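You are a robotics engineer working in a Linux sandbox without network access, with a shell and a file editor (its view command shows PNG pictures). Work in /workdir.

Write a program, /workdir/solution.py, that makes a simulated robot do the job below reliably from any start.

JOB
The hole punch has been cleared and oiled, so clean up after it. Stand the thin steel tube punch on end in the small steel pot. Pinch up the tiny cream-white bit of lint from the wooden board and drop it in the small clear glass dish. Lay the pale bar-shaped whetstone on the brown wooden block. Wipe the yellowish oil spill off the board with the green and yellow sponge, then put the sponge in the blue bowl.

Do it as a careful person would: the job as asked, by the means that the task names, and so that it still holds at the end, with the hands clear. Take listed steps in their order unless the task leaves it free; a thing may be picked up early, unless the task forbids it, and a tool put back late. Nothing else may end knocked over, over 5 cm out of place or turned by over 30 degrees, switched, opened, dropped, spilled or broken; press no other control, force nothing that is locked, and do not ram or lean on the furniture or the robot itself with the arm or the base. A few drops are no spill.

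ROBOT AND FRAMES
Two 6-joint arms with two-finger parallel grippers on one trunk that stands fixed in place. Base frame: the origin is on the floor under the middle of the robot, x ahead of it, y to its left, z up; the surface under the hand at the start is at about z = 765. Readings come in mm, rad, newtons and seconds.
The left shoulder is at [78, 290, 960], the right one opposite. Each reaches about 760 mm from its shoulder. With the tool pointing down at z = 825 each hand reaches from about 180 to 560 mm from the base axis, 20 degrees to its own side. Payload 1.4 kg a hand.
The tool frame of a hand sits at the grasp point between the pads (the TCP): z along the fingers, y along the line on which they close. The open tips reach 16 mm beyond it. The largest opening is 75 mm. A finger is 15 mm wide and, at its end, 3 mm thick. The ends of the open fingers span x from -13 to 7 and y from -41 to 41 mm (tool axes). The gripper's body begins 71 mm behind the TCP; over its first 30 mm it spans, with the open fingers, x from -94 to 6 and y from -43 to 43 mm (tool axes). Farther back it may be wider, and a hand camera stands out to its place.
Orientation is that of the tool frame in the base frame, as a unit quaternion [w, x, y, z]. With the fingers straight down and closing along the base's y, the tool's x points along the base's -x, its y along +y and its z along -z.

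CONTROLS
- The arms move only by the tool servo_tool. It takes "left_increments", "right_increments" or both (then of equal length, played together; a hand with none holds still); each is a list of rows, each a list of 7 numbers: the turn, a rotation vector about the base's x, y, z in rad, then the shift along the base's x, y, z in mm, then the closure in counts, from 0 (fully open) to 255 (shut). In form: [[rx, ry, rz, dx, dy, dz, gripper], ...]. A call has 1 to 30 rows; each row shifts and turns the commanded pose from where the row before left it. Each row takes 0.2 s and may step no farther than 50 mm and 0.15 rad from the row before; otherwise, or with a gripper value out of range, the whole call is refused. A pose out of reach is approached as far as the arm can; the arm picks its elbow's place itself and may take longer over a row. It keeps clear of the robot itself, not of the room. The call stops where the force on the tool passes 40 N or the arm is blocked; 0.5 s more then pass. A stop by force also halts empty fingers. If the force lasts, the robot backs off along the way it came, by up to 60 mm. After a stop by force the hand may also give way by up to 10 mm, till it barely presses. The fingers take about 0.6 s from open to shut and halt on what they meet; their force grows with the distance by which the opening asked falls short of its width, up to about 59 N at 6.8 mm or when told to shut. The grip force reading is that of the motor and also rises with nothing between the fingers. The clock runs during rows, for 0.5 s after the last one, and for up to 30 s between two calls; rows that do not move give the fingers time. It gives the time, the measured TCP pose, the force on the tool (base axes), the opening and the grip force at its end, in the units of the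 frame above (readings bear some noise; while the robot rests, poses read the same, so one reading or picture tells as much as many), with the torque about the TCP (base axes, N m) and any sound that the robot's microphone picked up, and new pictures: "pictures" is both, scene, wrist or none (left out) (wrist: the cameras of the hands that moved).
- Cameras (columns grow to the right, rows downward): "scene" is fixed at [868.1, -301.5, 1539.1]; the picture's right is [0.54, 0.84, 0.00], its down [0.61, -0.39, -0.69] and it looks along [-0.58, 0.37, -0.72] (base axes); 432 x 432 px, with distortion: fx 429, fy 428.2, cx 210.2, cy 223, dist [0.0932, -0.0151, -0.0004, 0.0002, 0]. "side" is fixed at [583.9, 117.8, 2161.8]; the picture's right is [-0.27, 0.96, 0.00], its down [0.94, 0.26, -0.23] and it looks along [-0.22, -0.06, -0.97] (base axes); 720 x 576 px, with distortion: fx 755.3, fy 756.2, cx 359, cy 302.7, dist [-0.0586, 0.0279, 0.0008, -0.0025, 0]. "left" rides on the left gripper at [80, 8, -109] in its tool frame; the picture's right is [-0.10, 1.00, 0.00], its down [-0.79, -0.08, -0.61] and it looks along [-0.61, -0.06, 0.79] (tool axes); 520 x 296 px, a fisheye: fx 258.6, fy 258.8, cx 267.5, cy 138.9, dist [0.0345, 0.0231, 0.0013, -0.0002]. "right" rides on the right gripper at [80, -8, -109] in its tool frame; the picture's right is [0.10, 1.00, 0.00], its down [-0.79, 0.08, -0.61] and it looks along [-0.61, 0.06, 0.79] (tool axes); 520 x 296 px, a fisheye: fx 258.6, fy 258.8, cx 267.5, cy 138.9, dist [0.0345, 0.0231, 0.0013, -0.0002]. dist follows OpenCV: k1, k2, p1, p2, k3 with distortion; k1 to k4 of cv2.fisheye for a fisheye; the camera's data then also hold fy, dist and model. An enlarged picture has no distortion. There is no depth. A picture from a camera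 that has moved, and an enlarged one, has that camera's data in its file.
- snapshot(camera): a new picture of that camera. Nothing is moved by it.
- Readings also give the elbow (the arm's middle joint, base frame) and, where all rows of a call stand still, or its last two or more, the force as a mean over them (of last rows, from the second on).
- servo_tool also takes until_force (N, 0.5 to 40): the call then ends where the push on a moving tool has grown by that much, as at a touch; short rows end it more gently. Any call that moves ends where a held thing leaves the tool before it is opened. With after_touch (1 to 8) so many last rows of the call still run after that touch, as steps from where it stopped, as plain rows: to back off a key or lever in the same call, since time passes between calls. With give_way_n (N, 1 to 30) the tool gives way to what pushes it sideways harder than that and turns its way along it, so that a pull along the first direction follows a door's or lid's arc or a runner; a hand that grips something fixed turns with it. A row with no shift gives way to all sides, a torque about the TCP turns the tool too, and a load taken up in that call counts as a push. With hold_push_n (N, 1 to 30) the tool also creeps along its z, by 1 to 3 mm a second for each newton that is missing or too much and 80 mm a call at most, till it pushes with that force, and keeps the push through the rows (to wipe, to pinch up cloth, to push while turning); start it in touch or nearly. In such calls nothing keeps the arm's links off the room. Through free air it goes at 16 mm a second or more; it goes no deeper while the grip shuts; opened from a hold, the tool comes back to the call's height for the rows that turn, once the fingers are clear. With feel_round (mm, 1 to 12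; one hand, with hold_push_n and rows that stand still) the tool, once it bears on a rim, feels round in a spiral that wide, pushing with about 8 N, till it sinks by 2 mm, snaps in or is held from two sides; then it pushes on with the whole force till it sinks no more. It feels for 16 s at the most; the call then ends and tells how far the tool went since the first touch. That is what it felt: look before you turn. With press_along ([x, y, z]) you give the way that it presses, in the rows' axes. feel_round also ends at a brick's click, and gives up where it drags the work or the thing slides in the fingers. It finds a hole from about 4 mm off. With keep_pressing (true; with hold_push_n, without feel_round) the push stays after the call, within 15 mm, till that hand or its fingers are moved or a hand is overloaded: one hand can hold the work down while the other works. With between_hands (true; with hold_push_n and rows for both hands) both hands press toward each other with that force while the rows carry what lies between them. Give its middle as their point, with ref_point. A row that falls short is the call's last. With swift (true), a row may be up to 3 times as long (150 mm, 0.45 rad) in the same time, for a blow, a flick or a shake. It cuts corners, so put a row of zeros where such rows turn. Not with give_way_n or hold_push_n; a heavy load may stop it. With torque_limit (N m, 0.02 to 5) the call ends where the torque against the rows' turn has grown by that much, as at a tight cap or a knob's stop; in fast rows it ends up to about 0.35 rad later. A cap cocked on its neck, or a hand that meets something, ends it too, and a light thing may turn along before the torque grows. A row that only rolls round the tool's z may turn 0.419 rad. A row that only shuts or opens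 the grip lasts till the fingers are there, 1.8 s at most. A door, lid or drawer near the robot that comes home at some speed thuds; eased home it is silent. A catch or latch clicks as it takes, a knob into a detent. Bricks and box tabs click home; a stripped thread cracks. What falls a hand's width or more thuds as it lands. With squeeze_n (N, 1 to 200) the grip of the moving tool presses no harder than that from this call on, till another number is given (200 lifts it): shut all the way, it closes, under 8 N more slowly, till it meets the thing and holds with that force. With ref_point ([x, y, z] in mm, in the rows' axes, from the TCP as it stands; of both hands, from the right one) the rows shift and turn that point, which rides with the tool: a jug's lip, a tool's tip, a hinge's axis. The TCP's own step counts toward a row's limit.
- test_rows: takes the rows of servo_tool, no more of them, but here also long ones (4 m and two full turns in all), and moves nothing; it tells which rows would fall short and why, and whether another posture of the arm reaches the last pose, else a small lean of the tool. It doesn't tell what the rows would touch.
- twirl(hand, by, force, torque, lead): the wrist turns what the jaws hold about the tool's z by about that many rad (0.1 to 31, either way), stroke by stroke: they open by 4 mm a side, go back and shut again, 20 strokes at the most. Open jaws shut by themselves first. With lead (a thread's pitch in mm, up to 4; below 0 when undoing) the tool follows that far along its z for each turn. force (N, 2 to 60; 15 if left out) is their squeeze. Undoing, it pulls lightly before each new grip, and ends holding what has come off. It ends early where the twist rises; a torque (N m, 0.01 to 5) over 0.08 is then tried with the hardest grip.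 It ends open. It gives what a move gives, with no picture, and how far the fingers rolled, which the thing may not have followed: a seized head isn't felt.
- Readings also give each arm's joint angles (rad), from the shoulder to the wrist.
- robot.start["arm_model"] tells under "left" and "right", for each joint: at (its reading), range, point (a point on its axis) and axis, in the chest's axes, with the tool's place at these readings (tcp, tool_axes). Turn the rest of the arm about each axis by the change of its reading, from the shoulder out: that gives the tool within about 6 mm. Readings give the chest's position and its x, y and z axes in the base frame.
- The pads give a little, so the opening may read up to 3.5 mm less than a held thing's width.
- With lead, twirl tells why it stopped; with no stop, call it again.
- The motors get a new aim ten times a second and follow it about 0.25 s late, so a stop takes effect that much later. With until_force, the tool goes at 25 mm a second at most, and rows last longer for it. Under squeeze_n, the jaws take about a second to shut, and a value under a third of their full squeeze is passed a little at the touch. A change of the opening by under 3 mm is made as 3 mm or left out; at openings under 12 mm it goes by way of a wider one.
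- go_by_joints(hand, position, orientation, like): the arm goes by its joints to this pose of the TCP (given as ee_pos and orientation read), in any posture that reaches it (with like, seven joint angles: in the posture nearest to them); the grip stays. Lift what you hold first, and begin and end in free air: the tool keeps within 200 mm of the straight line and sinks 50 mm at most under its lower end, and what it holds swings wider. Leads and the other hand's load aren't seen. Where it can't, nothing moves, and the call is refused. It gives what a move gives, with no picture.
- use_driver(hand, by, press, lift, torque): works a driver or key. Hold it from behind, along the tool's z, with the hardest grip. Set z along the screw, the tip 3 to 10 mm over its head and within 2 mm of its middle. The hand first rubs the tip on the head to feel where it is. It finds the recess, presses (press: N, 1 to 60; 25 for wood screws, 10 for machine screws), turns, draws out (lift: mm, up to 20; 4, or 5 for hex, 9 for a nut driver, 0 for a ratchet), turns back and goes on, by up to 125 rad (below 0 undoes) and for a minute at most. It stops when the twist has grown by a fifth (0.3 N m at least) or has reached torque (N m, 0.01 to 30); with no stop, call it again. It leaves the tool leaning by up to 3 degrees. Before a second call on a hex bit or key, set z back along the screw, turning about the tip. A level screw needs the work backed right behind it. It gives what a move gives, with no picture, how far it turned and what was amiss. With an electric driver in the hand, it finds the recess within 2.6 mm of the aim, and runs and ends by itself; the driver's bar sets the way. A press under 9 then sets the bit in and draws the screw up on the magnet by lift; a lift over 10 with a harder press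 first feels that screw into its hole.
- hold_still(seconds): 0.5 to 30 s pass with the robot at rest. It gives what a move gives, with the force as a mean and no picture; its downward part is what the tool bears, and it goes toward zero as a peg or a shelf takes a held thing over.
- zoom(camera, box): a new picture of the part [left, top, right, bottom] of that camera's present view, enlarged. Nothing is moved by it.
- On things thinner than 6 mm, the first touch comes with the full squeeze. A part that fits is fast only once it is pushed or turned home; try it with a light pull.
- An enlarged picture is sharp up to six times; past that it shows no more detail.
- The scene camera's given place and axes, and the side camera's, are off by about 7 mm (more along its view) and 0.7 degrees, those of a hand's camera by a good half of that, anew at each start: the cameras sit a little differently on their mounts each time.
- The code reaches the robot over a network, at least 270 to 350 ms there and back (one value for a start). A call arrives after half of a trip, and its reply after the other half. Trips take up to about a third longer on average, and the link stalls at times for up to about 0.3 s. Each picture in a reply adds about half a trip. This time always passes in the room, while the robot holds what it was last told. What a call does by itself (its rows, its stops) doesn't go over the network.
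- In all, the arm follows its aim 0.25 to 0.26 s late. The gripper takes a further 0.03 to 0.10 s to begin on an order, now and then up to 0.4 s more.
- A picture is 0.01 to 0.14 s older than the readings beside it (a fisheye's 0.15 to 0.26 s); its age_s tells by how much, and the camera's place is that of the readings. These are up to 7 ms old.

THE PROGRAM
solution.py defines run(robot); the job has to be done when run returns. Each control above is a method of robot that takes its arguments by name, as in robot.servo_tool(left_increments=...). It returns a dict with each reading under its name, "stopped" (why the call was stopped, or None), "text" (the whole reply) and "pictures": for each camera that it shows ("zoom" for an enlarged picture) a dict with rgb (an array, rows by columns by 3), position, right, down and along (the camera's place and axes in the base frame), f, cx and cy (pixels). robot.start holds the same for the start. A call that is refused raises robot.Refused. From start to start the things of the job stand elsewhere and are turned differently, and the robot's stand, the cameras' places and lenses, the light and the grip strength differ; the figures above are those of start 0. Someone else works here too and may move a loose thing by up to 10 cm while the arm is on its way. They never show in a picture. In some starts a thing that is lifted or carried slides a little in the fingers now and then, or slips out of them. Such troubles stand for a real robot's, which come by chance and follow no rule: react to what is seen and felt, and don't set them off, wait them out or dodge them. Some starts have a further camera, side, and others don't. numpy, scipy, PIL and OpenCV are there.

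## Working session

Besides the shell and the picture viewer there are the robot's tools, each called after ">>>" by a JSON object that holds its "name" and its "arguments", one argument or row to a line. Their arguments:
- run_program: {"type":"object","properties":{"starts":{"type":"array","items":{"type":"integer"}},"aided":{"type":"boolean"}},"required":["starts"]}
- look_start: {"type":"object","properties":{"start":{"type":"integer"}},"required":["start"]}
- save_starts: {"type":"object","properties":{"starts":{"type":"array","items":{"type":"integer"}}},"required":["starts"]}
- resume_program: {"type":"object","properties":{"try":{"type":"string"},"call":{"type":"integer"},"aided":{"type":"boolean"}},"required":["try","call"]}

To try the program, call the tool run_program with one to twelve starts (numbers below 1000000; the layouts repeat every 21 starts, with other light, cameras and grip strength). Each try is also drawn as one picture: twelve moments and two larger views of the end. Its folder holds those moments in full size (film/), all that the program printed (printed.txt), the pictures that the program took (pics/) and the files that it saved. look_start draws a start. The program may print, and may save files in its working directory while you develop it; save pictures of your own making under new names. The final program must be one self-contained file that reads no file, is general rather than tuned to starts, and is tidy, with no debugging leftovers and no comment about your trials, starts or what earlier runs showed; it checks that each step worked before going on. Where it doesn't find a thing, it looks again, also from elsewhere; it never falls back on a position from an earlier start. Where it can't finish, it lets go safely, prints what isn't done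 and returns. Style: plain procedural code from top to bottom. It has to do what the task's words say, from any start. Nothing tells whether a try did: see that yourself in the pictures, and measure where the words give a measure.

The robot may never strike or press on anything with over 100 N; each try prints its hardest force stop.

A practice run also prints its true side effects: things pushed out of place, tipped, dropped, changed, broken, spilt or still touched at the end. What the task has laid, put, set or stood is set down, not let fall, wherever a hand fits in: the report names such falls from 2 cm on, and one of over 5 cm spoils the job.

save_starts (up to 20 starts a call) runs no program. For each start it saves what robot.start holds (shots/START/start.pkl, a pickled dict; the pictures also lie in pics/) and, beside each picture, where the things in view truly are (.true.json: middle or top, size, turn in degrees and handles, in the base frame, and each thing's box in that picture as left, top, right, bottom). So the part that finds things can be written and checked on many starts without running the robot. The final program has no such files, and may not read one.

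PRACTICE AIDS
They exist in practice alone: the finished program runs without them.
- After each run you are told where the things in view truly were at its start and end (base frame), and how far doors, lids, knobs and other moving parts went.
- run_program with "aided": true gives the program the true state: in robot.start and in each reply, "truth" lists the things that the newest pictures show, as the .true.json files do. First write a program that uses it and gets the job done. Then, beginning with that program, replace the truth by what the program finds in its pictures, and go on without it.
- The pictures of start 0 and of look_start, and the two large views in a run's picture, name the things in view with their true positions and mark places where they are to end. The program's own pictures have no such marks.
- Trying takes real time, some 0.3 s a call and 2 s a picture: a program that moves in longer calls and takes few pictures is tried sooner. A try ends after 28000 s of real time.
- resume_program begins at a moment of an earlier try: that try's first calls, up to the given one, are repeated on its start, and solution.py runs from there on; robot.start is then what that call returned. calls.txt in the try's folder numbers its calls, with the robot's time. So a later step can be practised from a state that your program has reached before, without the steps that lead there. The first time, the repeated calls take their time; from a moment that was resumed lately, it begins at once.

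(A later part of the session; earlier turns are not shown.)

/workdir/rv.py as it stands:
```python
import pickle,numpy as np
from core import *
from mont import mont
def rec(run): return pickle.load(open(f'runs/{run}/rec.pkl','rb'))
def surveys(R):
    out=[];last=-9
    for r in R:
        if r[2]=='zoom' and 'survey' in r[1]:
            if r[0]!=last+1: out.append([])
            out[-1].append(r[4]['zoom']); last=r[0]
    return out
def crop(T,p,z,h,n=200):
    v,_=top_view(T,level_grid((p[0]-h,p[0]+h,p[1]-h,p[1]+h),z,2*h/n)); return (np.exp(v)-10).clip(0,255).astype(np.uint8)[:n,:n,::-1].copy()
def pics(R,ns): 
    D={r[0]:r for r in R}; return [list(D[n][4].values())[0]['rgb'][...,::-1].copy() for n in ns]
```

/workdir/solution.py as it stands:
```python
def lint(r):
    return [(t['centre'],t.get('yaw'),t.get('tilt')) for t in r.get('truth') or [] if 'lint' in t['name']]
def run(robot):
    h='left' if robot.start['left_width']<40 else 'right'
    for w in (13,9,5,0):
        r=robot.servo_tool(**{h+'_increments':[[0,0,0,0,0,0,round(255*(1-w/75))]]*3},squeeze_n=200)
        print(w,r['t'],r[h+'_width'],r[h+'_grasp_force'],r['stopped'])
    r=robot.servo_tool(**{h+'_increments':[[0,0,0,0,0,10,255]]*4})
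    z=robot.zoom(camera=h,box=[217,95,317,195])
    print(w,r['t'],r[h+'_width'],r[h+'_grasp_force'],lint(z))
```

>>> {"name": "resume_program", "arguments": {
  "try": "030_start131",
  "call": 43,
  "aided": true
}}

```text
start 131: the program ran to its end; ended at 113 s after 6 calls; force stops 0; side effects: lint is still touched; sponge was laid on the spill, not wiped over it; picture: runs/047_start131/film.png
truly, at the start (base frame, mm): fine hole punch middle [268.0, -290.0, 768.0], turned 64.0 degrees; tool pot middle [431.0, -184.0, 790.0], turned -89.0 degrees; glass dish middle [400.0, -37.0, 774.0], turned -90.0 degrees; whetstone middle [499.0, 80.0, 788.0], turned 0.0 degrees; burnishing block middle [570.0, -139.0, 776.0], turned -77.0 degrees; sponge middle [314.0, 246.0, 781.0]; water bowl middle [490.0, 227.0, 793.0], turned 142.0 degrees; looped strap middle [509.0, -333.0, 773.0], its own corners [[160.0, -255.0, 763.0], [385.0, -631.0, 791.0], [666.0, -378.0, 765.0], [667.0, -213.0, 766.0]], 96% lying open; cobbler's hammer middle [401.0, -448.0, 778.0], turned 46.0 degrees; oily skewer middle [620.0, -100.0, 766.0], turned -90.0 degrees
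truly, at the end (base frame, mm): fine hole punch middle [447.0, -177.0, 808.0], turned 19.0 degrees; tool pot middle [431.0, -184.0, 790.0], turned -89.0 degrees; bit of lint middle [256.0, 5.0, 791.0], turned -97.0 degrees; glass dish middle [400.0, -37.0, 774.0], turned -90.0 degrees; whetstone middle [499.0, 80.0, 788.0], turned 0.0 degrees; burnishing block middle [570.0, -139.0, 776.0], turned -77.0 degrees; sponge middle [314.0, 246.0, 781.0]; water bowl middle [490.0, 227.0, 793.0], turned 142.0 degrees; stitched belt middle [315.0, -520.0, 775.0], its own corners [[294.0, -34.0, 766.0], [250.0, -1016.0, 770.0], [366.0, -793.0, 779.0], [329.0, -366.0, 766.0]], 100% lying open; belt blank middle [388.0, -615.0, 734.0], its own corners [[811.0, -614.0, 771.0], [173.0, -616.0, 758.0], [176.0, -535.0, 464.0], [812.0, -632.0, 772.0]], 100% lying open; belt blank middle [394.0, -607.0, 728.0], its own corners [[747.0, -580.0, 768.0], [147.0, -585.0, 436.0], [166.0, -633.0, 751.0], [836.0, -604.0, 770.0]], 100% lying open; belt blank middle [406.0, -609.0, 737.0], its own corners [[819.0, -587.0, 766.0], [195.0, -559.0, 505.0], [195.0, -577.0, 502.0], [579.0, -624.0, 767.0]], 100% lying open; belt blank middle [374.0, -657.0, 721.0], its own corners [[800.0, -634.0, 773.0], [140.0, -617.0, 418.0], [145.0, -668.0, 715.0], [370.0, -681.0, 779.0]], 100% lying open; belt blank middle [409.0, -572.0, 726.0], its own corners [[527.0, -539.0, 781.0], [361.0, -604.0, 797.0], [189.0, -529.0, 424.0], [861.0, -578.0, 764.0]], 100% lying open; belt blank middle [399.0, -634.0, 731.0], its own corners [[825.0, -622.0, 770.0], [176.0, -528.0, 482.0], [169.0, -627.0, 671.0], [708.0, -656.0, 767.0]], 100% lying open; belt blank middle [400.0, -612.0, 722.0], its own corners [[841.0,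 -607.0, 768.0], [184.0, -499.0, 433.0], [184.0, -516.0, 427.0], [842.0, -624.0, 762.0]], 100% lying open
13 101.4 12.9 0.0 None
9 102.9 8.5 1.5 None
5 104.6 7.0 11.3 None
0 110.9 7.0 11.2 None
0 112.5 7.0 10.9 [([256.0, 5.0, 791.0], -97.0, 4)]
```

>>> {"name": "resume_program", "arguments": {
  "try": "021_start102",
  "call": 53,
  "aided": true
}}

```text
start 102: the program ran to its end; ended at 114 s after 6 calls; force stops 0; side effects: lint is still touched; sponge was laid on the spill, not wiped over it; picture: runs/048_start102/film.png
truly, at the start (base frame, mm): fine hole punch middle [368.0, -240.0, 768.0], turned 64.0 degrees; tool pot middle [511.0, -217.0, 790.0], turned -17.0 degrees; glass dish middle [500.0, 13.0, 774.0], turned -90.0 degrees; whetstone middle [599.0, 130.0, 788.0], turned 0.0 degrees; burnishing block middle [636.0, -95.0, 776.0], turned -9.0 degrees; sponge middle [326.0, 261.0, 781.0]; water bowl middle [570.0, 236.0, 793.0], turned -178.0 degrees
truly, at the end (base frame, mm): fine hole punch middle [527.0, -216.0, 807.0], turned 0.0 degrees; tool pot middle [511.0, -217.0, 790.0], turned -17.0 degrees; bit of lint middle [355.0, 56.0, 798.0], turned -45.0 degrees; glass dish middle [500.0, 13.0, 774.0], turned -90.0 degrees; whetstone middle [599.0, 130.0, 788.0], turned 0.0 degrees; burnishing block middle [636.0, -95.0, 776.0], turned -9.0 degrees; sponge middle [326.0, 261.0, 781.0]; water bowl middle [570.0, 236.0, 793.0], turned -178.0 degrees; stitched belt middle [415.0, -470.0, 775.0], its own corners [[394.0, 16.0, 766.0], [350.0, -966.0, 770.0], [466.0, -743.0, 779.0], [429.0, -316.0, 766.0]], 100% lying open; belt blank middle [488.0, -565.0, 734.0], its own corners [[911.0, -564.0, 771.0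], [273.0, -566.0, 758.0], [276.0, -485.0, 464.0], [912.0, -582.0, 772.0]], 100% lying open; belt blank middle [451.0, -648.0, 716.0], its own corners [[719.0, -498.0, 785.0], [224.0, -608.0, 366.0], [632.0, -718.0, 777.0], [700.0, -708.0, 778.0]], 99% lying open; belt blank middle [474.0, -607.0, 721.0], its own corners [[900.0, -584.0, 773.0], [240.0, -567.0, 418.0], [245.0, -618.0, 715.0], [470.0, -631.0, 779.0]], 100% lying open; belt blank middle [494.0, -557.0, 728.0], its own corners [[847.0, -530.0, 768.0], [247.0, -535.0, 436.0], [266.0, -583.0, 751.0], [936.0, -554.0, 770.0]], 100% lying open; oily skewer middle [720.0, -50.0, 766.0], turned -90.0 degrees; belt blank middle [498.0, -621.0, 730.0], its own corners [[915.0, -594.0, 772.0], [232.0, -584.0, 436.0], [230.0, -634.0, 670.0], [400.0, -658.0, 782.0]], 100% lying open; belt blank middle [495.0, -591.0, 724.0], its own corners [[948.0, -605.0, 771.0], [260.0, -516.0, 409.0], [253.0, -532.0, 406.0], [587.0, -618.0, 779.0]], 100% lying open
13 106.4 12.9 0.0 None
9 107.9 10.2 0.7 None
5 109.8 6.0 0.2 None
0 111.5 2.1 59.6 None
0 113.1 2.1 60.0 [([355.0, 56.0, 797.0], -45.0, 88)]
```

>>> {"name": "resume_program", "arguments": {
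  "try": "014_start51",
  "call": 45,
  "aided": true
}}

```text
start 51: the program ran to its end; ended at 116 s after 6 calls; force stops 0; side effects: lint is still touched; sponge was laid on the spill, not wiped over it; picture: runs/049_start51/film.png
truly, at the start (base frame, mm): fine hole punch middle [368.0, -290.0, 768.0], turned 64.0 degrees; tool pot middle [611.0, -233.0, 793.0], turned -69.0 degrees; glass dish middle [500.0, -37.0, 774.0], turned -90.0 degrees; whetstone middle [599.0, 80.0, 788.0], turned 0.0 degrees; burnishing block middle [613.0, -115.0, 776.0], turned -144.0 degrees; sponge middle [352.0, 279.0, 781.0]; water bowl middle [598.0, 275.0, 793.0], turned -159.0 degrees; cobbler's hammer middle [501.0, -448.0, 778.0], turned 46.0 degrees; looped strap middle [604.0, -332.0, 774.0], its own corners [[254.0, -258.0, 761.0], [485.0, -631.0, 791.0], [766.0, -377.0, 765.0], [755.0, -215.0, 766.0]], 96% lying open; steel rule middle [584.0, 398.0, 762.0], turned 14.0 degrees
truly, at the end (base frame, mm): fine hole punch middle [632.0, -234.0, 809.0], turned 9.0 degrees; tool pot middle [611.0, -233.0, 793.0], turned -69.0 degrees; bit of lint middle [355.0, -5.0, 786.0], turned -89.0 degrees; glass dish middle [500.0, -37.0, 774.0], turned -90.0 degrees; whetstone middle [599.0, 80.0, 788.0], turned 0.0 degrees; burnishing block middle [613.0, -115.0, 776.0], turned -144.0 degrees; sponge middle [352.0, 279.0, 781.0]; water bowl middle [598.0, 275.0, 793.0], turned -159.0 degrees; brown paper middle [420.0, 751.0, 769.0], its own corners [[348.0, 810.0, 774.0], [388.0, 676.0, 780.0], [478.0, 687.0, 785.0], [463.0, 835.0, 774.0]], 100% lying open; oily skewer middle [720.0, -100.0, 766.0], turned -90.0 degrees; short skewer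 middle [750.0, 0.0, 766.0], turned -90.0 degrees; looped strap middle [604.0, -332.0, 774.0], its own corners [[254.0, -258.0, 761.0], [485.0, -631.0, 791.0], [766.0, -377.0, 765.0], [755.0, -215.0, 766.0]], 95% lying open; leather scrap middle [740.0, 160.0, 766.0], turned -90.0 degrees; steel rule middle [584.0, 398.0, 762.0], turned 14.0 degrees; cobbler's hammer middle [501.0, -448.0, 778.0], turned 46.0 degrees; lighter middle [720.0, 250.0, 770.0], turned -90.0 degrees
13 108.8 13.0 1.7 None
9 110.2 10.1 1.2 None
5 111.8 6.2 48.3 None
0 113.3 6.2 47.6 None
0 114.9 6.0 47.9 [([355.0, -5.0, 786.0], -89.0, 16)]
```

```bash
cd /workdir; sed -n 36,60p core.py; cat fin2.py; python fin2.py 038_start3909 038_start8583; cp core.py core_v7.py; cp core.py solution.py; python -m pyflakes solution.py 2>&1 | head; awk 'length>120' solution.py | wc -l
```

```text
SEEN_CLOSE = {"punch": 0.22, "lint": 0.24, "sponge": 0.5}

# How each thing is taken and put down, in the job's order.
# pad: the place along the fingers that grips it, at `level` over the board and `shifts` from its middle;
# pitches: the leans of the hand, the best first; widths: the openings that mean it is held;
# squeeze: the grip in N; weight: what the arm has to bear, in N;
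# rest: the height over the board at which it is let go; it comes from `rise` above and `slant` short of there,
# after a look at the goal from `aside` back along its way.
HANDLING = {
    "punch": SimpleNamespace(goal="pot", pad=12, level=4, shifts=(17,), pitches=(-28, -22, -15, -8, 0),
                             opening=30, squeeze=200, widths=(2, 10), weight=0,
                             rest=21, rise=72, slant=10, aside=75, release=18),
    "lint": SimpleNamespace(goal="dish", pad=13, level=3, shifts=(0,), pitches=(0, 10, 20, 30, 40),
                            opening=27, squeeze=200, widths=(1, 12), weight=0,
                            rest=16, rise=20, slant=0, aside=0, release=24),
    "stone": SimpleNamespace(goal="block", pad=0, level=32, shifts=(0, -8), pitches=range(15, 56, 5),
                             opening=50, squeeze=200, widths=(25, 48), weight=6.5,
                             rest=22, rise=28, slant=0, aside=75, release=50),
    "sponge": SimpleNamespace(goal="bowl", pad=0, level=27, shifts=(0,), pitches=(10, 0, 20, 30, 40),
                              opening=75, squeeze=12, widths=(15, 66), weight=0,
                              rest=24, rise=52, slant=0, aside=0, release=75),
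}

JOINTS = [0, 1, 3, 4, 5, 6]
STIFFNESS = np.array([80, 80, 80, 10, 10, 10]) * 1000.0
# surveys of a run without the shim, from its pics folder
import glob,json,os
from rv import *
def load(p):
    d=json.load(open(p)); c={k:(np.array(v) if isinstance(v,list) else v) for k,v in d.items()}
    c['rgb']=cv2.imread(p[:-5]+'.png')[...,::-1].copy(); return c
def surveys2(run):
    Z=sorted(glob.glob(f'runs/{run}/pics/*_zoom.json'),key=lambda p:int(os.path.basename(p).split('_')[0]))
    K=[tuple(json.load(open(p))[k] for k in('f','cx','cy')) for p in Z]
    starts=[i for i,k in enumerate(K) if k==K[0]]; n=1
    while all(i+n<len(K) and K[i+n]==K[n] for i in starts): n+=1
    return [(os.path.basename(Z[i])[:3],Z[i:i+n]) for i in starts]
if __name__=='__main__':
    import sys
    rows=[]
    for run in sys.argv[1:]:
        S=surveys2(run); A=[load(p) for p in S[0][1]]; B=[load(p) for p in S[-1][1]]
        job=SimpleNamespace(edges=board_edges(A),things={})
        for n in ('bowl','sponge','block','pot','stone','dish','oil'):
            t=find(job,n,without_others(job,A,list(job.things)),None,700,0,0.2)
            if t: job.things[n]=t
        T=job.things
        ims=[crop(B,T['pot'].top,815,50,130),crop(B,T['dish'].top,775,45,130),crop(B,T['block'].top,800,125,130),crop(A,T['oil'].top,765,85,130),crop(B,T['oil'].top,765,85,130),crop(B,T['bowl'].top,810,90,130)]
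        cv2.putText(ims[0],run[9:],(3,125),0,0.5,(0,255,255),1); rows.append(np.hstack(ims))
    rows+=[rows[0]*0]*(len(rows)%2); h=len(rows)//2
    cv2.imwrite('v/a.png',np.hstack([np.vstack(rows[:h]),np.vstack(rows[h:])]))
python3.13: No module named pyflakes
0
```

View /workdir/v/a.png

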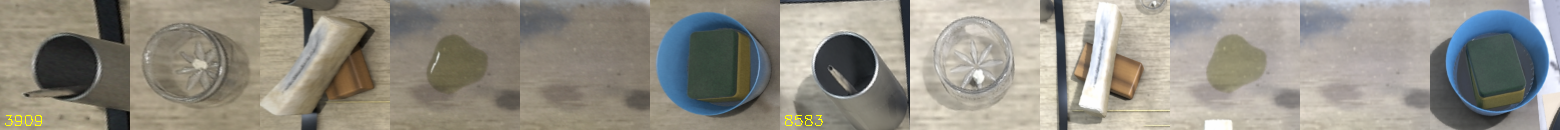

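>>> {"name": "run_program", "arguments": {
  "starts": [10502,21005,31507,42008,52509,63010,73511,84013,94516,105017,115518,126019]
}}

```text
start 10502: the program ran to its end; ended at 314 s after 149 calls; force stops 0; side effects: none; picture: runs/050_start10502/film.png
truly, at the start (base frame, mm): fine hole punch middle [368.0, -290.0, 768.0], turned 64.0 degrees; tool pot middle [592.0, -272.0, 790.0], turned 12.0 degrees; glass dish middle [500.0, -37.0, 774.0], turned -90.0 degrees; whetstone middle [599.0, 80.0, 788.0], turned 0.0 degrees; burnishing block middle [628.0, -141.0, 776.0], turned -16.0 degrees; sponge middle [360.0, 273.0, 781.0]; water bowl middle [544.0, 213.0, 793.0], turned -83.0 degrees; cobbler's hammer middle [501.0, -448.0, 778.0], turned 46.0 degrees; looped strap middle [609.0, -333.0, 773.0], its own corners [[260.0, -255.0, 763.0], [485.0, -631.0, 791.0], [766.0, -378.0, 765.0], [767.0, -213.0, 766.0]], 96% lying open
truly, at the end (base frame, mm): fine hole punch middle [608.0, -269.0, 807.0], turned 3.0 degrees; tool pot middle [592.0, -272.0, 790.0], turned 12.0 degrees; bit of lint middle [505.0, -36.0, 773.0], turned -90.0 degrees; glass dish middle [500.0, -37.0, 774.0], turned -90.0 degrees; whetstone middle [623.0, -138.0, 809.0], turned -11.0 degrees; burnishing block middle [628.0, -141.0, 776.0], turned -16.0 degrees; sponge middle [546.0, 213.0, 800.0]; water bowl middle [544.0, 213.0, 793.0], turned -83.0 degrees; stitched belt middle [415.0, -520.0, 775.0], its own corners [[394.0, -34.0, 766.0], [350.0, -1016.0, 770.0], [466.0, -793.0, 779.0], [429.0, -366.0, 766.0]], 100% lying open; brown paper middle [420.0, 751.0, 769.0], its own corners [[348.0, 810.0, 774.0], [388.0, 676.0, 780.0], [478.0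, 687.0, 785.0], [463.0, 835.0, 774.0]], 100% lying open; belt blank middle [488.0, -615.0, 734.0], its own corners [[911.0, -614.0, 771.0], [273.0, -616.0, 758.0], [276.0, -535.0, 464.0], [912.0, -632.0, 772.0]], 100% lying open; belt blank middle [494.0, -607.0, 728.0], its own corners [[847.0, -580.0, 768.0], [247.0, -585.0, 436.0], [266.0, -633.0, 751.0], [936.0, -604.0, 770.0]], 100% lying open; belt blank middle [474.0, -657.0, 721.0], its own corners [[900.0, -634.0, 773.0], [240.0, -617.0, 418.0], [245.0, -668.0, 715.0], [470.0, -681.0, 779.0]], 100% lying open; belt blank middle [451.0, -698.0, 716.0], its own corners [[718.0, -548.0, 785.0], [224.0, -658.0, 366.0], [632.0, -768.0, 777.0], [700.0, -758.0, 778.0]], 99% lying open; belt blank middle [509.0, -572.0, 726.0], its own corners [[627.0, -539.0, 781.0], [461.0, -604.0, 797.0], [289.0, -529.0, 424.0], [961.0, -578.0, 764.0]], 100% lying open; belt blank middle [506.0, -609.0, 737.0], its own corners [[919.0, -587.0, 766.0], [295.0, -559.0, 505.0], [295.0, -577.0, 502.0], [679.0, -624.0, 767.0]], 100% lying open
truly, parts that move: gas lever slides from 0 (shut) to 3 (open) mm: -0 at the start, -0 to -0 on the way, -0 at the end; spark wheel turns from 0 (shut) to 360 (open) degrees: -0 at the start, -0 to -0 on the way, -0 at the end
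Setback with the lint: the lint left the fingers
All done.

start 21005: the program ran to its end; ended at 304 s after 147 calls; force stops 0; side effects: none; picture: runs/050_start21005/film.png
truly, at the start (base frame, mm): fine hole punch middle [268.0, -290.0, 768.0], turned 64.0 degrees; tool pot middle [431.0, -184.0, 790.0], turned -89.0 degrees; bit of lint middle [260.0, 0.0, 767.0], turned -90.0 degrees; glass dish middle [400.0, -37.0, 774.0], turned -90.0 degrees; whetstone middle [499.0, 80.0, 788.0], turned 0.0 degrees; burnishing block middle [570.0, -139.0, 776.0], turned -77.0 degrees; sponge middle [314.0, 246.0, 781.0]; water bowl middle [490.0, 227.0, 793.0], turned 142.0 degrees; looped strap middle [509.0, -333.0, 773.0], its own corners [[160.0, -255.0, 763.0], [385.0, -631.0, 791.0], [666.0, -378.0, 765.0], [667.0, -213.0, 766.0]], 96% lying open; cobbler's hammer middle [401.0, -448.0, 778.0], turned 46.0 degrees; oily skewer middle [620.0, -100.0, 766.0], turned -90.0 degrees; short skewer middle [650.0, 0.0, 766.0], turned -90.0 degrees; steel rule middle [484.0, 398.0, 762.0], turned 14.0 degrees
truly, at the end (base frame, mm): fine hole punch middle [447.0, -180.0, 807.0], turned 8.0 degrees; tool pot middle [431.0, -184.0, 790.0], turned -89.0 degrees; glass dish middle [400.0, -37.0, 774.0], turned -90.0 degrees; whetstone middle [575.0, -142.0, 809.0], turned -52.0 degrees; burnishing block middle [570.0, -139.0, 776.0], turned -77.0 degrees; sponge middle [482.0, 218.0, 800.0]; water bowl middle [493.0, 213.0, 793.0], turned 137.0 degrees; stitched belt middle [315.0, -520.0, 775.0], its own corners [[294.0, -34.0, 766.0], [250.0, -1016.0, 770.0], [366.0, -793.0, 779.0], [329.0, -366.0, 766.0]], 100% lying open; belt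 blank middle [388.0, -615.0, 734.0], its own corners [[811.0, -614.0, 771.0], [173.0, -616.0, 758.0], [176.0, -535.0, 464.0], [812.0, -632.0, 772.0]], 100% lying open; belt blank middle [394.0, -607.0, 728.0], its own corners [[747.0, -580.0, 768.0], [147.0, -585.0, 436.0], [166.0, -633.0, 751.0], [836.0, -604.0, 770.0]], 100% lying open; cobbler's hammer middle [401.0, -448.0, 778.0], turned 46.0 degrees; belt blank middle [406.0, -609.0, 737.0], its own corners [[819.0, -587.0, 766.0], [195.0, -559.0, 505.0], [195.0, -577.0, 502.0], [579.0, -624.0, 767.0]], 100% lying open; belt blank middle [409.0, -572.0, 726.0], its own corners [[527.0, -539.0, 781.0], [361.0, -604.0, 797.0], [189.0, -529.0, 424.0], [861.0, -578.0, 764.0]], 100% lying open; belt blank middle [399.0, -634.0, 731.0], its own corners [[825.0, -622.0, 770.0], [176.0, -528.0, 482.0], [169.0, -627.0, 671.0], [708.0, -656.0, 767.0]], 100% lying open; belt blank middle [374.0, -657.0, 721.0], its own corners [[800.0, -634.0, 773.0], [140.0, -617.0, 418.0], [145.0, -668.0, 715.0], [370.0, -681.0, 779.0]], 100% lying open; belt blank middle [400.0, -612.0, 722.0], its own corners [[841.0, -607.0, 768.0], [184.0, -499.0, 433.0], [184.0, -516.0, 427.0], [842.0, -624.0, 762.0]], 100% lying open
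truly, parts that move: spark wheel turns from 0 (shut) to 360 (open) degrees: -0 at the start, -0 to -0 on the way, -0 at the end; gas lever slides from 0 (shut) to 3 (open) mm: -0 at the start, -0 to -0 on the way, -0 at the end
Setback with the sponge: stopped in row 6 (left hand): the held thing left the tool; the commanded pose is now the measured one
While putting back: the sponge left the fingers
All done.

start 31507: the program ran to its end; ended at 262 s after 126 calls; force stops 0; side effects: none; picture: runs/050_start31507/film.png
truly, at the start (base frame, mm): fine hole punch middle [368.0, -240.0, 768.0], turned 64.0 degrees; tool pot middle [620.0, -232.0, 790.0], turned -127.0 degrees; glass dish middle [500.0, 13.0, 774.0], turned -90.0 degrees; whetstone middle [599.0, 130.0, 788.0], turned 0.0 degrees; burnishing block middle [558.0, -83.0, 776.0], turned -1.0 degrees; sponge middle [393.0, 244.0, 781.0]; water bowl middle [584.0, 285.0, 793.0], turned -47.0 degrees; cobbler's hammer middle [501.0, -398.0, 778.0], turned 46.0 degrees
truly, at the end (base frame, mm): fine hole punch middle [637.0, -229.0, 807.0], turned 15.0 degrees; tool pot middle [620.0, -232.0, 790.0], turned -127.0 degrees; glass dish middle [500.0, 13.0, 774.0], turned -89.0 degrees; whetstone middle [555.0, -79.0, 809.0], turned -19.0 degrees; burnishing block middle [558.0, -83.0, 776.0], turned -1.0 degrees; sponge middle [586.0, 285.0, 797.0]; water bowl middle [584.0, 285.0, 793.0], turned -47.0 degrees; stitched belt middle [415.0, -470.0, 775.0], its own corners [[394.0, 16.0, 766.0], [350.0, -966.0, 770.0], [466.0, -743.0, 779.0], [429.0, -316.0, 766.0]], 100% lying open; belt blank middle [488.0, -565.0, 734.0], its own corners [[911.0, -564.0, 771.0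], [273.0, -566.0, 758.0], [276.0, -485.0, 464.0], [912.0, -582.0, 772.0]], 100% lying open; belt blank middle [474.0, -607.0, 721.0], its own corners [[900.0, -584.0, 773.0], [240.0, -567.0, 418.0], [245.0, -618.0, 715.0], [470.0, -631.0, 779.0]], 100% lying open; belt blank middle [451.0, -648.0, 716.0], its own corners [[719.0, -498.0, 785.0], [224.0, -608.0, 366.0], [632.0, -718.0, 777.0], [700.0, -708.0, 778.0]], 99% lying open; belt blank middle [494.0, -557.0, 728.0], its own corners [[847.0, -530.0, 768.0], [247.0, -535.0, 436.0], [266.0, -583.0, 751.0], [936.0, -554.0, 770.0]], 100% lying open; belt blank middle [498.0, -621.0, 730.0], its own corners [[915.0, -594.0, 772.0], [232.0, -584.0, 436.0], [230.0, -634.0, 670.0], [400.0, -658.0, 782.0]], 100% lying open; belt blank middle [499.0, -584.0, 731.0], its own corners [[925.0, -572.0, 770.0], [276.0, -478.0, 482.0], [269.0, -577.0, 671.0], [808.0, -606.0, 767.0]], 100% lying open; belt blank middle [495.0, -591.0, 724.0], its own corners [[948.0, -605.0, 771.0], [260.0, -516.0, 409.0], [253.0, -532.0, 406.0], [587.0, -618.0, 779.0]], 100% lying open; belt blank middle [487.0, -622.0, 720.0], its own corners [[920.0, -625.0, 769.0], [266.0, -502.0, 442.0], [345.0, -663.0, 772.0], [801.0, -657.0, 767.0]], 100% lying open
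truly, parts that move: spark wheel turns from 0 (shut) to 360 (open) degrees: -0 at the start, -0 to -0 on the way, -0 at the end; gas lever slides from 0 (shut) to 3 (open) mm: -0 at the start, -0 to -0 on the way, -0 at the end
All done.

start 42008: the program ran to its end; ended at 294 s after 151 calls; force stops 0; side effects: none; picture: runs/050_start42008/film.png
truly, at the start (base frame, mm): fine hole punch middle [318.0, -240.0, 768.0], turned 64.0 degrees; tool pot middle [516.0, -218.0, 790.0], turned -7.0 degrees; glass dish middle [450.0, 13.0, 774.0], turned -90.0 degrees; whetstone middle [549.0, 130.0, 788.0], turned 0.0 degrees; burnishing block middle [544.0, -94.0, 776.0], turned 12.0 degrees; sponge middle [354.0, 284.0, 781.0]; water bowl middle [503.0, 274.0, 793.0], turned -177.0 degrees; stitched belt middle [365.0, -470.0, 775.0], its own corners [[344.0, 16.0, 766.0], [300.0, -966.0, 770.0], [416.0, -743.0, 779.0], [379.0, -316.0, 766.0]], 100% lying open; cobbler's hammer middle [451.0, -398.0, 778.0], turned 46.0 degrees; belt blank middle [438.0, -565.0, 734.0], its own corners [[861.0, -564.0, 771.0], [223.0, -566.0, 758.0], [226.0, -485.0, 464.0], [862.0, -582.0, 772.0]], 100% lying open; belt blank middle [444.0, -557.0, 728.0], its own corners [[797.0, -530.0, 768.0], [197.0, -535.0, 436.0], [216.0, -583.0, 751.0], [886.0, -554.0, 770.0]], 100% lying open; belt blank middle [459.0, -522.0, 726.0], its own corners [[577.0, -489.0, 781.0], [411.0, -554.0, 797.0], [239.0, -479.0, 424.0], [911.0, -528.0, 764.0]], 100% lying open; belt blank middle [456.0, -559.0, 737.0], its own corners [[869.0, -537.0, 766.0], [245.0, -509.0, 505.0], [245.0, -527.0, 502.0], [629.0, -574.0, 767.0]], 100% lying open; belt blank middle [449.0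, -584.0, 731.0], its own corners [[875.0, -572.0, 770.0], [226.0, -478.0, 482.0], [219.0, -577.0, 671.0], [758.0, -606.0, 767.0]], 100% lying open; belt blank middle [464.0, -575.0, 736.0], its own corners [[900.0, -569.0, 766.0], [231.0, -473.0, 506.0], [231.0, -489.0, 499.0], [657.0, -598.0, 766.0]], 100% lying open; belt blank middle [450.0, -562.0, 722.0], its own corners [[891.0, -557.0, 768.0], [234.0, -449.0, 433.0], [234.0, -466.0, 427.0], [892.0, -574.0, 762.0]], 100% lying open
truly, at the end (base frame, mm): fine hole punch middle [533.0, -215.0, 807.0], turned 10.0 degrees; tool pot middle [516.0, -218.0, 790.0], turned -7.0 degrees; bit of lint middle [455.0, 10.0, 773.0], turned -77.0 degrees; glass dish middle [450.0, 13.0, 774.0], turned -90.0 degrees; whetstone middle [543.0, -97.0, 809.0], turned -23.0 degrees; burnishing block middle [544.0, -94.0, 776.0], turned 12.0 degrees; sponge middle [503.0, 274.0, 801.0]; water bowl middle [503.0, 274.0, 793.0], turned -177.0 degrees; stitched belt middle [365.0, -470.0, 775.0], its own corners [[344.0, 16.0, 766.0], [300.0, -966.0, 770.0], [416.0, -743.0, 779.0], [379.0, -316.0, 766.0]], 100% lying open; belt blank middle [438.0, -565.0, 734.0], its own corners [[861.0, -564.0, 771.0], [223.0, -566.0, 758.0], [226.0, -485.0, 464.0], [862.0, -582.0, 772.0]], 100% lying open; belt blank middle [444.0, -557.0, 728.0], its own corners [[797.0, -530.0, 768.0], [197.0, -535.0, 436.0], [216.0, -583.0, 751.0], [886.0, -554.0, 770.0]], 100% lying open; belt blank middle [424.0, -607.0, 721.0], its own corners [[850.0, -584.0, 773.0], [190.0, -567.0, 418.0], [195.0, -618.0, 715.0], [420.0, -631.0, 779.0]], 100% lying open; belt blank middle [401.0, -648.0, 716.0], its own corners [[669.0, -498.0, 785.0], [174.0, -608.0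, 366.0], [582.0, -718.0, 777.0], [650.0, -708.0, 778.0]], 99% lying open; belt blank middle [449.0, -584.0, 731.0], its own corners [[875.0, -572.0, 770.0], [226.0, -478.0, 482.0], [219.0, -577.0, 671.0], [758.0, -606.0, 767.0]], 100% lying open; belt blank middle [456.0, -559.0, 737.0], its own corners [[869.0, -537.0, 766.0], [245.0, -509.0, 505.0], [245.0, -527.0, 502.0], [629.0, -574.0, 767.0]], 100% lying open; belt blank middle [448.0, -621.0, 730.0], its own corners [[865.0, -594.0, 772.0], [182.0, -584.0, 436.0], [180.0, -634.0, 670.0], [350.0, -658.0, 782.0]], 100% lying open
truly, parts that move: spark wheel turns from 0 (shut) to 360 (open) degrees: -0 at the start, -0 to -0 on the way, -0 at the end; gas lever slides from 0 (shut) to 3 (open) mm: -0 at the start, -0 to -0 on the way, -0 at the end
All done.

start 52509: the program ran to its end; ended at 416 s after 224 calls; force stops 0; side effects: none; picture: runs/050_start52509/film.png
truly, at the start (base frame, mm): fine hole punch middle [368.0, -290.0, 768.0], turned 64.0 degrees; tool pot middle [611.0, -233.0, 793.0], turned -69.0 degrees; glass dish middle [500.0, -37.0, 774.0], turned -90.0 degrees; whetstone middle [599.0, 80.0, 788.0], turned 0.0 degrees; burnishing block middle [613.0, -115.0, 776.0], turned -144.0 degrees; sponge middle [352.0, 279.0, 781.0]; water bowl middle [598.0, 275.0, 793.0], turned -159.0 degrees; cobbler's hammer middle [501.0, -448.0, 778.0], turned 46.0 degrees; looped strap middle [604.0, -332.0, 774.0], its own corners [[254.0, -258.0, 761.0], [485.0, -631.0, 791.0], [766.0, -377.0, 765.0], [755.0, -215.0, 766.0]], 96% lying open
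truly, at the end (base frame, mm): fine hole punch middle [606.0, -242.0, 804.0], turned -170.0 degrees; tool pot middle [611.0, -233.0, 793.0], turned -69.0 degrees; glass dish middle [500.0, -37.0, 774.0], turned -90.0 degrees; whetstone middle [616.0, -118.0, 809.0], turned 35.0 degrees; burnishing block middle [613.0, -115.0, 776.0], turned -144.0 degrees; sponge middle [600.0, 274.0, 799.0]; water bowl middle [598.0, 275.0, 793.0], turned -159.0 degrees; stitched belt middle [415.0, -520.0, 775.0], its own corners [[394.0, -34.0, 766.0], [350.0, -1016.0, 770.0], [466.0, -793.0, 779.0], [429.0, -366.0, 766.0]], 100% lying open; brown paper middle [420.0, 751.0, 769.0], its own corners [[348.0, 810.0, 774.0], [388.0, 676.0, 780.0], [478.0, 687.0, 785.0], [463.0, 835.0, 774.0]], 100% lying open; belt blank middle [488.0, -615.0, 734.0], its own corners [[911.0, -614.0, 771.0], [273.0, -616.0, 758.0], [276.0, -535.0, 464.0], [912.0, -632.0, 772.0]], 100% lying open; belt blank middle [494.0, -607.0, 728.0], its own corners [[847.0, -580.0, 768.0], [247.0, -585.0, 436.0], [266.0, -633.0, 751.0], [936.0, -604.0, 770.0]], 100% lying open; belt blank middle [474.0, -657.0, 721.0], its own corners [[900.0, -634.0, 773.0], [240.0, -617.0, 418.0], [245.0, -668.0, 715.0], [470.0, -681.0, 779.0]], 100% lying open; belt blank middle [509.0, -572.0, 726.0], its own corners [[627.0, -539.0, 781.0], [461.0, -604.0, 797.0], [289.0, -529.0, 424.0], [961.0, -578.0, 764.0]], 100% lying open; belt blank middle [506.0, -609.0, 737.0], its own corners [[919.0, -587.0, 766.0], [295.0, -559.0, 505.0], [295.0, -577.0, 502.0], [679.0, -624.0, 767.0]], 100% lying open; belt blank middle [451.0, -698.0, 716.0], its own corners [[718.0, -548.0, 785.0], [224.0, -658.0, 366.0], [632.0, -768.0, 777.0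], [700.0, -758.0, 778.0]], 99% lying open; belt blank middle [499.0, -634.0, 731.0], its own corners [[925.0, -622.0, 770.0], [276.0, -528.0, 482.0], [269.0, -627.0, 671.0], [808.0, -656.0, 767.0]], 100% lying open
truly, parts that move: spark wheel turns from 0 (shut) to 360 (open) degrees: -0 at the start, -0 to -0 on the way, -0 at the end; gas lever slides from 0 (shut) to 3 (open) mm: -0 at the start, -0 to -0 on the way, -0 at the end
Setback with the stone: the fingers do not go down beside the stone
Setback with the stone: the fingers do not go down beside the stone
Setback with the stone: the block is not plain to see
All done.

start 63010: the program ran to its end; ended at 263 s after 127 calls; force stops 0; side effects: none; picture: runs/050_start63010/film.png
truly, at the start (base frame, mm): fine hole punch middle [368.0, -290.0, 768.0], turned 64.0 degrees; tool pot middle [516.0, -263.0, 791.0], turned -150.0 degrees; glass dish middle [500.0, -37.0, 774.0], turned -90.0 degrees; whetstone middle [599.0, 80.0, 788.0], turned 0.0 degrees; burnishing block middle [632.0, -100.0, 776.0], turned 20.0 degrees; sponge middle [429.0, 243.0, 781.0]; water bowl middle [601.0, 203.0, 793.0], turned 174.0 degrees
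truly, at the end (base frame, mm): fine hole punch middle [535.0, -266.0, 808.0], turned -15.0 degrees; tool pot middle [518.0, -263.0, 791.0], turned -149.0 degrees; bit of lint middle [502.0, -36.0, 773.0], turned -79.0 degrees; glass dish middle [499.0, -36.0, 774.0], turned -88.0 degrees; whetstone middle [625.0, -95.0, 809.0], turned 20.0 degrees; burnishing block middle [632.0, -100.0, 776.0], turned 20.0 degrees; sponge middle [603.0, 203.0, 798.0]; water bowl middle [601.0, 203.0, 793.0], turned 174.0 degrees; stitched belt middle [415.0, -520.0, 775.0], its own corners [[394.0, -34.0, 766.0], [350.0, -1016.0, 770.0], [466.0, -793.0, 779.0], [430.0, -366.0, 766.0]], 100% lying open; belt blank middle [488.0, -615.0, 734.0], its own corners [[911.0, -613.0, 771.0], [273.0, -616.0, 758.0], [276.0, -535.0, 464.0], [912.0, -631.0, 772.0]], 100% lying open; belt blank middle [494.0, -607.0, 728.0], its own corners [[848.0, -580.0, 768.0], [247.0, -585.0, 436.0], [266.0, -633.0, 751.0], [937.0, -604.0, 770.0]], 100% lying open; belt blank middle [474.0, -657.0, 721.0], its own corners [[900.0, -634.0, 773.0], [240.0, -617.0, 418.0], [245.0, -668.0, 715.0], [470.0, -681.0, 779.0]], 100% lying open; belt blank middle [451.0, -698.0, 716.0], its own corners [[719.0, -548.0, 785.0], [224.0, -658.0, 366.0], [632.0, -768.0, 777.0], [700.0, -757.0, 778.0]], 99% lying open; belt blank middle [500.0, -634.0, 731.0], its own corners [[926.0, -622.0, 770.0], [276.0, -528.0, 482.0], [269.0, -627.0, 671.0], [808.0, -656.0, 767.0]], 100% lying open; belt blank middle [506.0, -609.0, 737.0], its own corners [[919.0, -587.0, 766.0], [295.0, -559.0, 505.0], [295.0, -577.0, 502.0], [679.0, -624.0, 767.0]], 100% lying open; belt blank middle [495.0, -641.0, 724.0], its own corners [[949.0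, -655.0, 771.0], [260.0, -566.0, 409.0], [253.0, -582.0, 406.0], [587.0, -668.0, 779.0]], 100% lying open
truly, parts that move: spark wheel turns from 0 (shut) to 360 (open) degrees: -0 at the start, -0 to -0 on the way, -0 at the end; gas lever slides from 0 (shut) to 3 (open) mm: -0 at the start, -0 to -0 on the way, -0 at the end
All done.

start 73511: the program ran to its end; ended at 285 s after 140 calls; force stops 0; side effects: none; picture: runs/050_start73511/film.png
truly, at the start (base frame, mm): fine hole punch middle [368.0, -190.0, 768.0], turned 64.0 degrees; tool pot middle [650.0, -168.0, 790.0], turned 136.0 degrees; glass dish middle [500.0, 63.0, 774.0], turned -90.0 degrees; whetstone middle [599.0, 180.0, 788.0], turned 0.0 degrees; burnishing block middle [624.0, -33.0, 776.0], turned 163.0 degrees; sponge middle [369.0, 309.0, 781.0]; water bowl middle [580.0, 342.0, 793.0], turned -72.0 degrees; cobbler's hammer middle [501.0, -348.0, 778.0], turned 46.0 degrees; steel rule middle [584.0, 498.0, 762.0], turned 14.0 degrees
truly, at the end (base frame, mm): fine hole punch middle [665.0, -166.0, 807.0], turned 14.0 degrees; tool pot middle [649.0, -169.0, 790.0], turned 135.0 degrees; glass dish middle [500.0, 63.0, 774.0], turned -90.0 degrees; whetstone middle [621.0, -41.0, 809.0], turned -24.0 degrees; burnishing block middle [624.0, -33.0, 776.0], turned 163.0 degrees; sponge middle [581.0, 342.0, 800.0]; water bowl middle [580.0, 342.0, 793.0], turned -72.0 degrees; stitched belt middle [415.0, -420.0, 775.0], its own corners [[394.0, 66.0, 766.0], [350.0, -916.0, 770.0], [466.0, -693.0, 779.0], [429.0, -266.0, 766.0]], 100% lying open; belt blank middle [451.0, -598.0, 716.0], its own corners [[719.0, -448.0, 785.0], [224.0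, -558.0, 366.0], [632.0, -668.0, 777.0], [700.0, -658.0, 778.0]], 99% lying open; belt blank middle [474.0, -557.0, 721.0], its own corners [[900.0, -534.0, 773.0], [240.0, -517.0, 418.0], [245.0, -568.0, 715.0], [470.0, -581.0, 779.0]], 100% lying open; belt blank middle [488.0, -515.0, 734.0], its own corners [[911.0, -514.0, 771.0], [273.0, -516.0, 758.0], [276.0, -435.0, 464.0], [912.0, -532.0, 772.0]], 100% lying open; belt blank middle [494.0, -507.0, 728.0], its own corners [[847.0, -480.0, 768.0], [247.0, -485.0, 436.0], [266.0, -533.0, 751.0], [936.0, -504.0, 770.0]], 100% lying open; belt blank middle [498.0, -571.0, 730.0], its own corners [[915.0, -544.0, 772.0], [232.0, -534.0, 436.0], [230.0, -584.0, 670.0], [400.0, -608.0, 782.0]], 100% lying open; belt blank middle [487.0, -572.0, 720.0], its own corners [[920.0, -575.0, 769.0], [266.0, -452.0, 442.0], [345.0, -613.0, 772.0], [801.0, -607.0, 767.0]], 100% lying open; belt blank middle [495.0, -541.0, 724.0], its own corners [[948.0, -555.0, 771.0], [260.0, -466.0, 409.0], [253.0, -482.0, 406.0], [587.0, -568.0, 779.0]], 100% lying open; belt blank middle [500.0, -534.0, 731.0], its own corners [[926.0, -522.0, 770.0], [276.0, -428.0, 482.0], [269.0, -527.0, 671.0], [808.0, -556.0, 767.0]], 100% lying open
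truly, parts that move: spark wheel turns from 0 (shut) to 360 (open) degrees: -0 at the start, -0 to -0 on the way, -0 at the end; gas lever slides from 0 (shut) to 3 (open) mm: -0 at the start, -0 to -0 on the way, -0 at the end
All done.

start 84013: the program ran to its end; ended at 420 s after 210 calls; force stops 0; side effects: none; picture: runs/050_start84013/film.png
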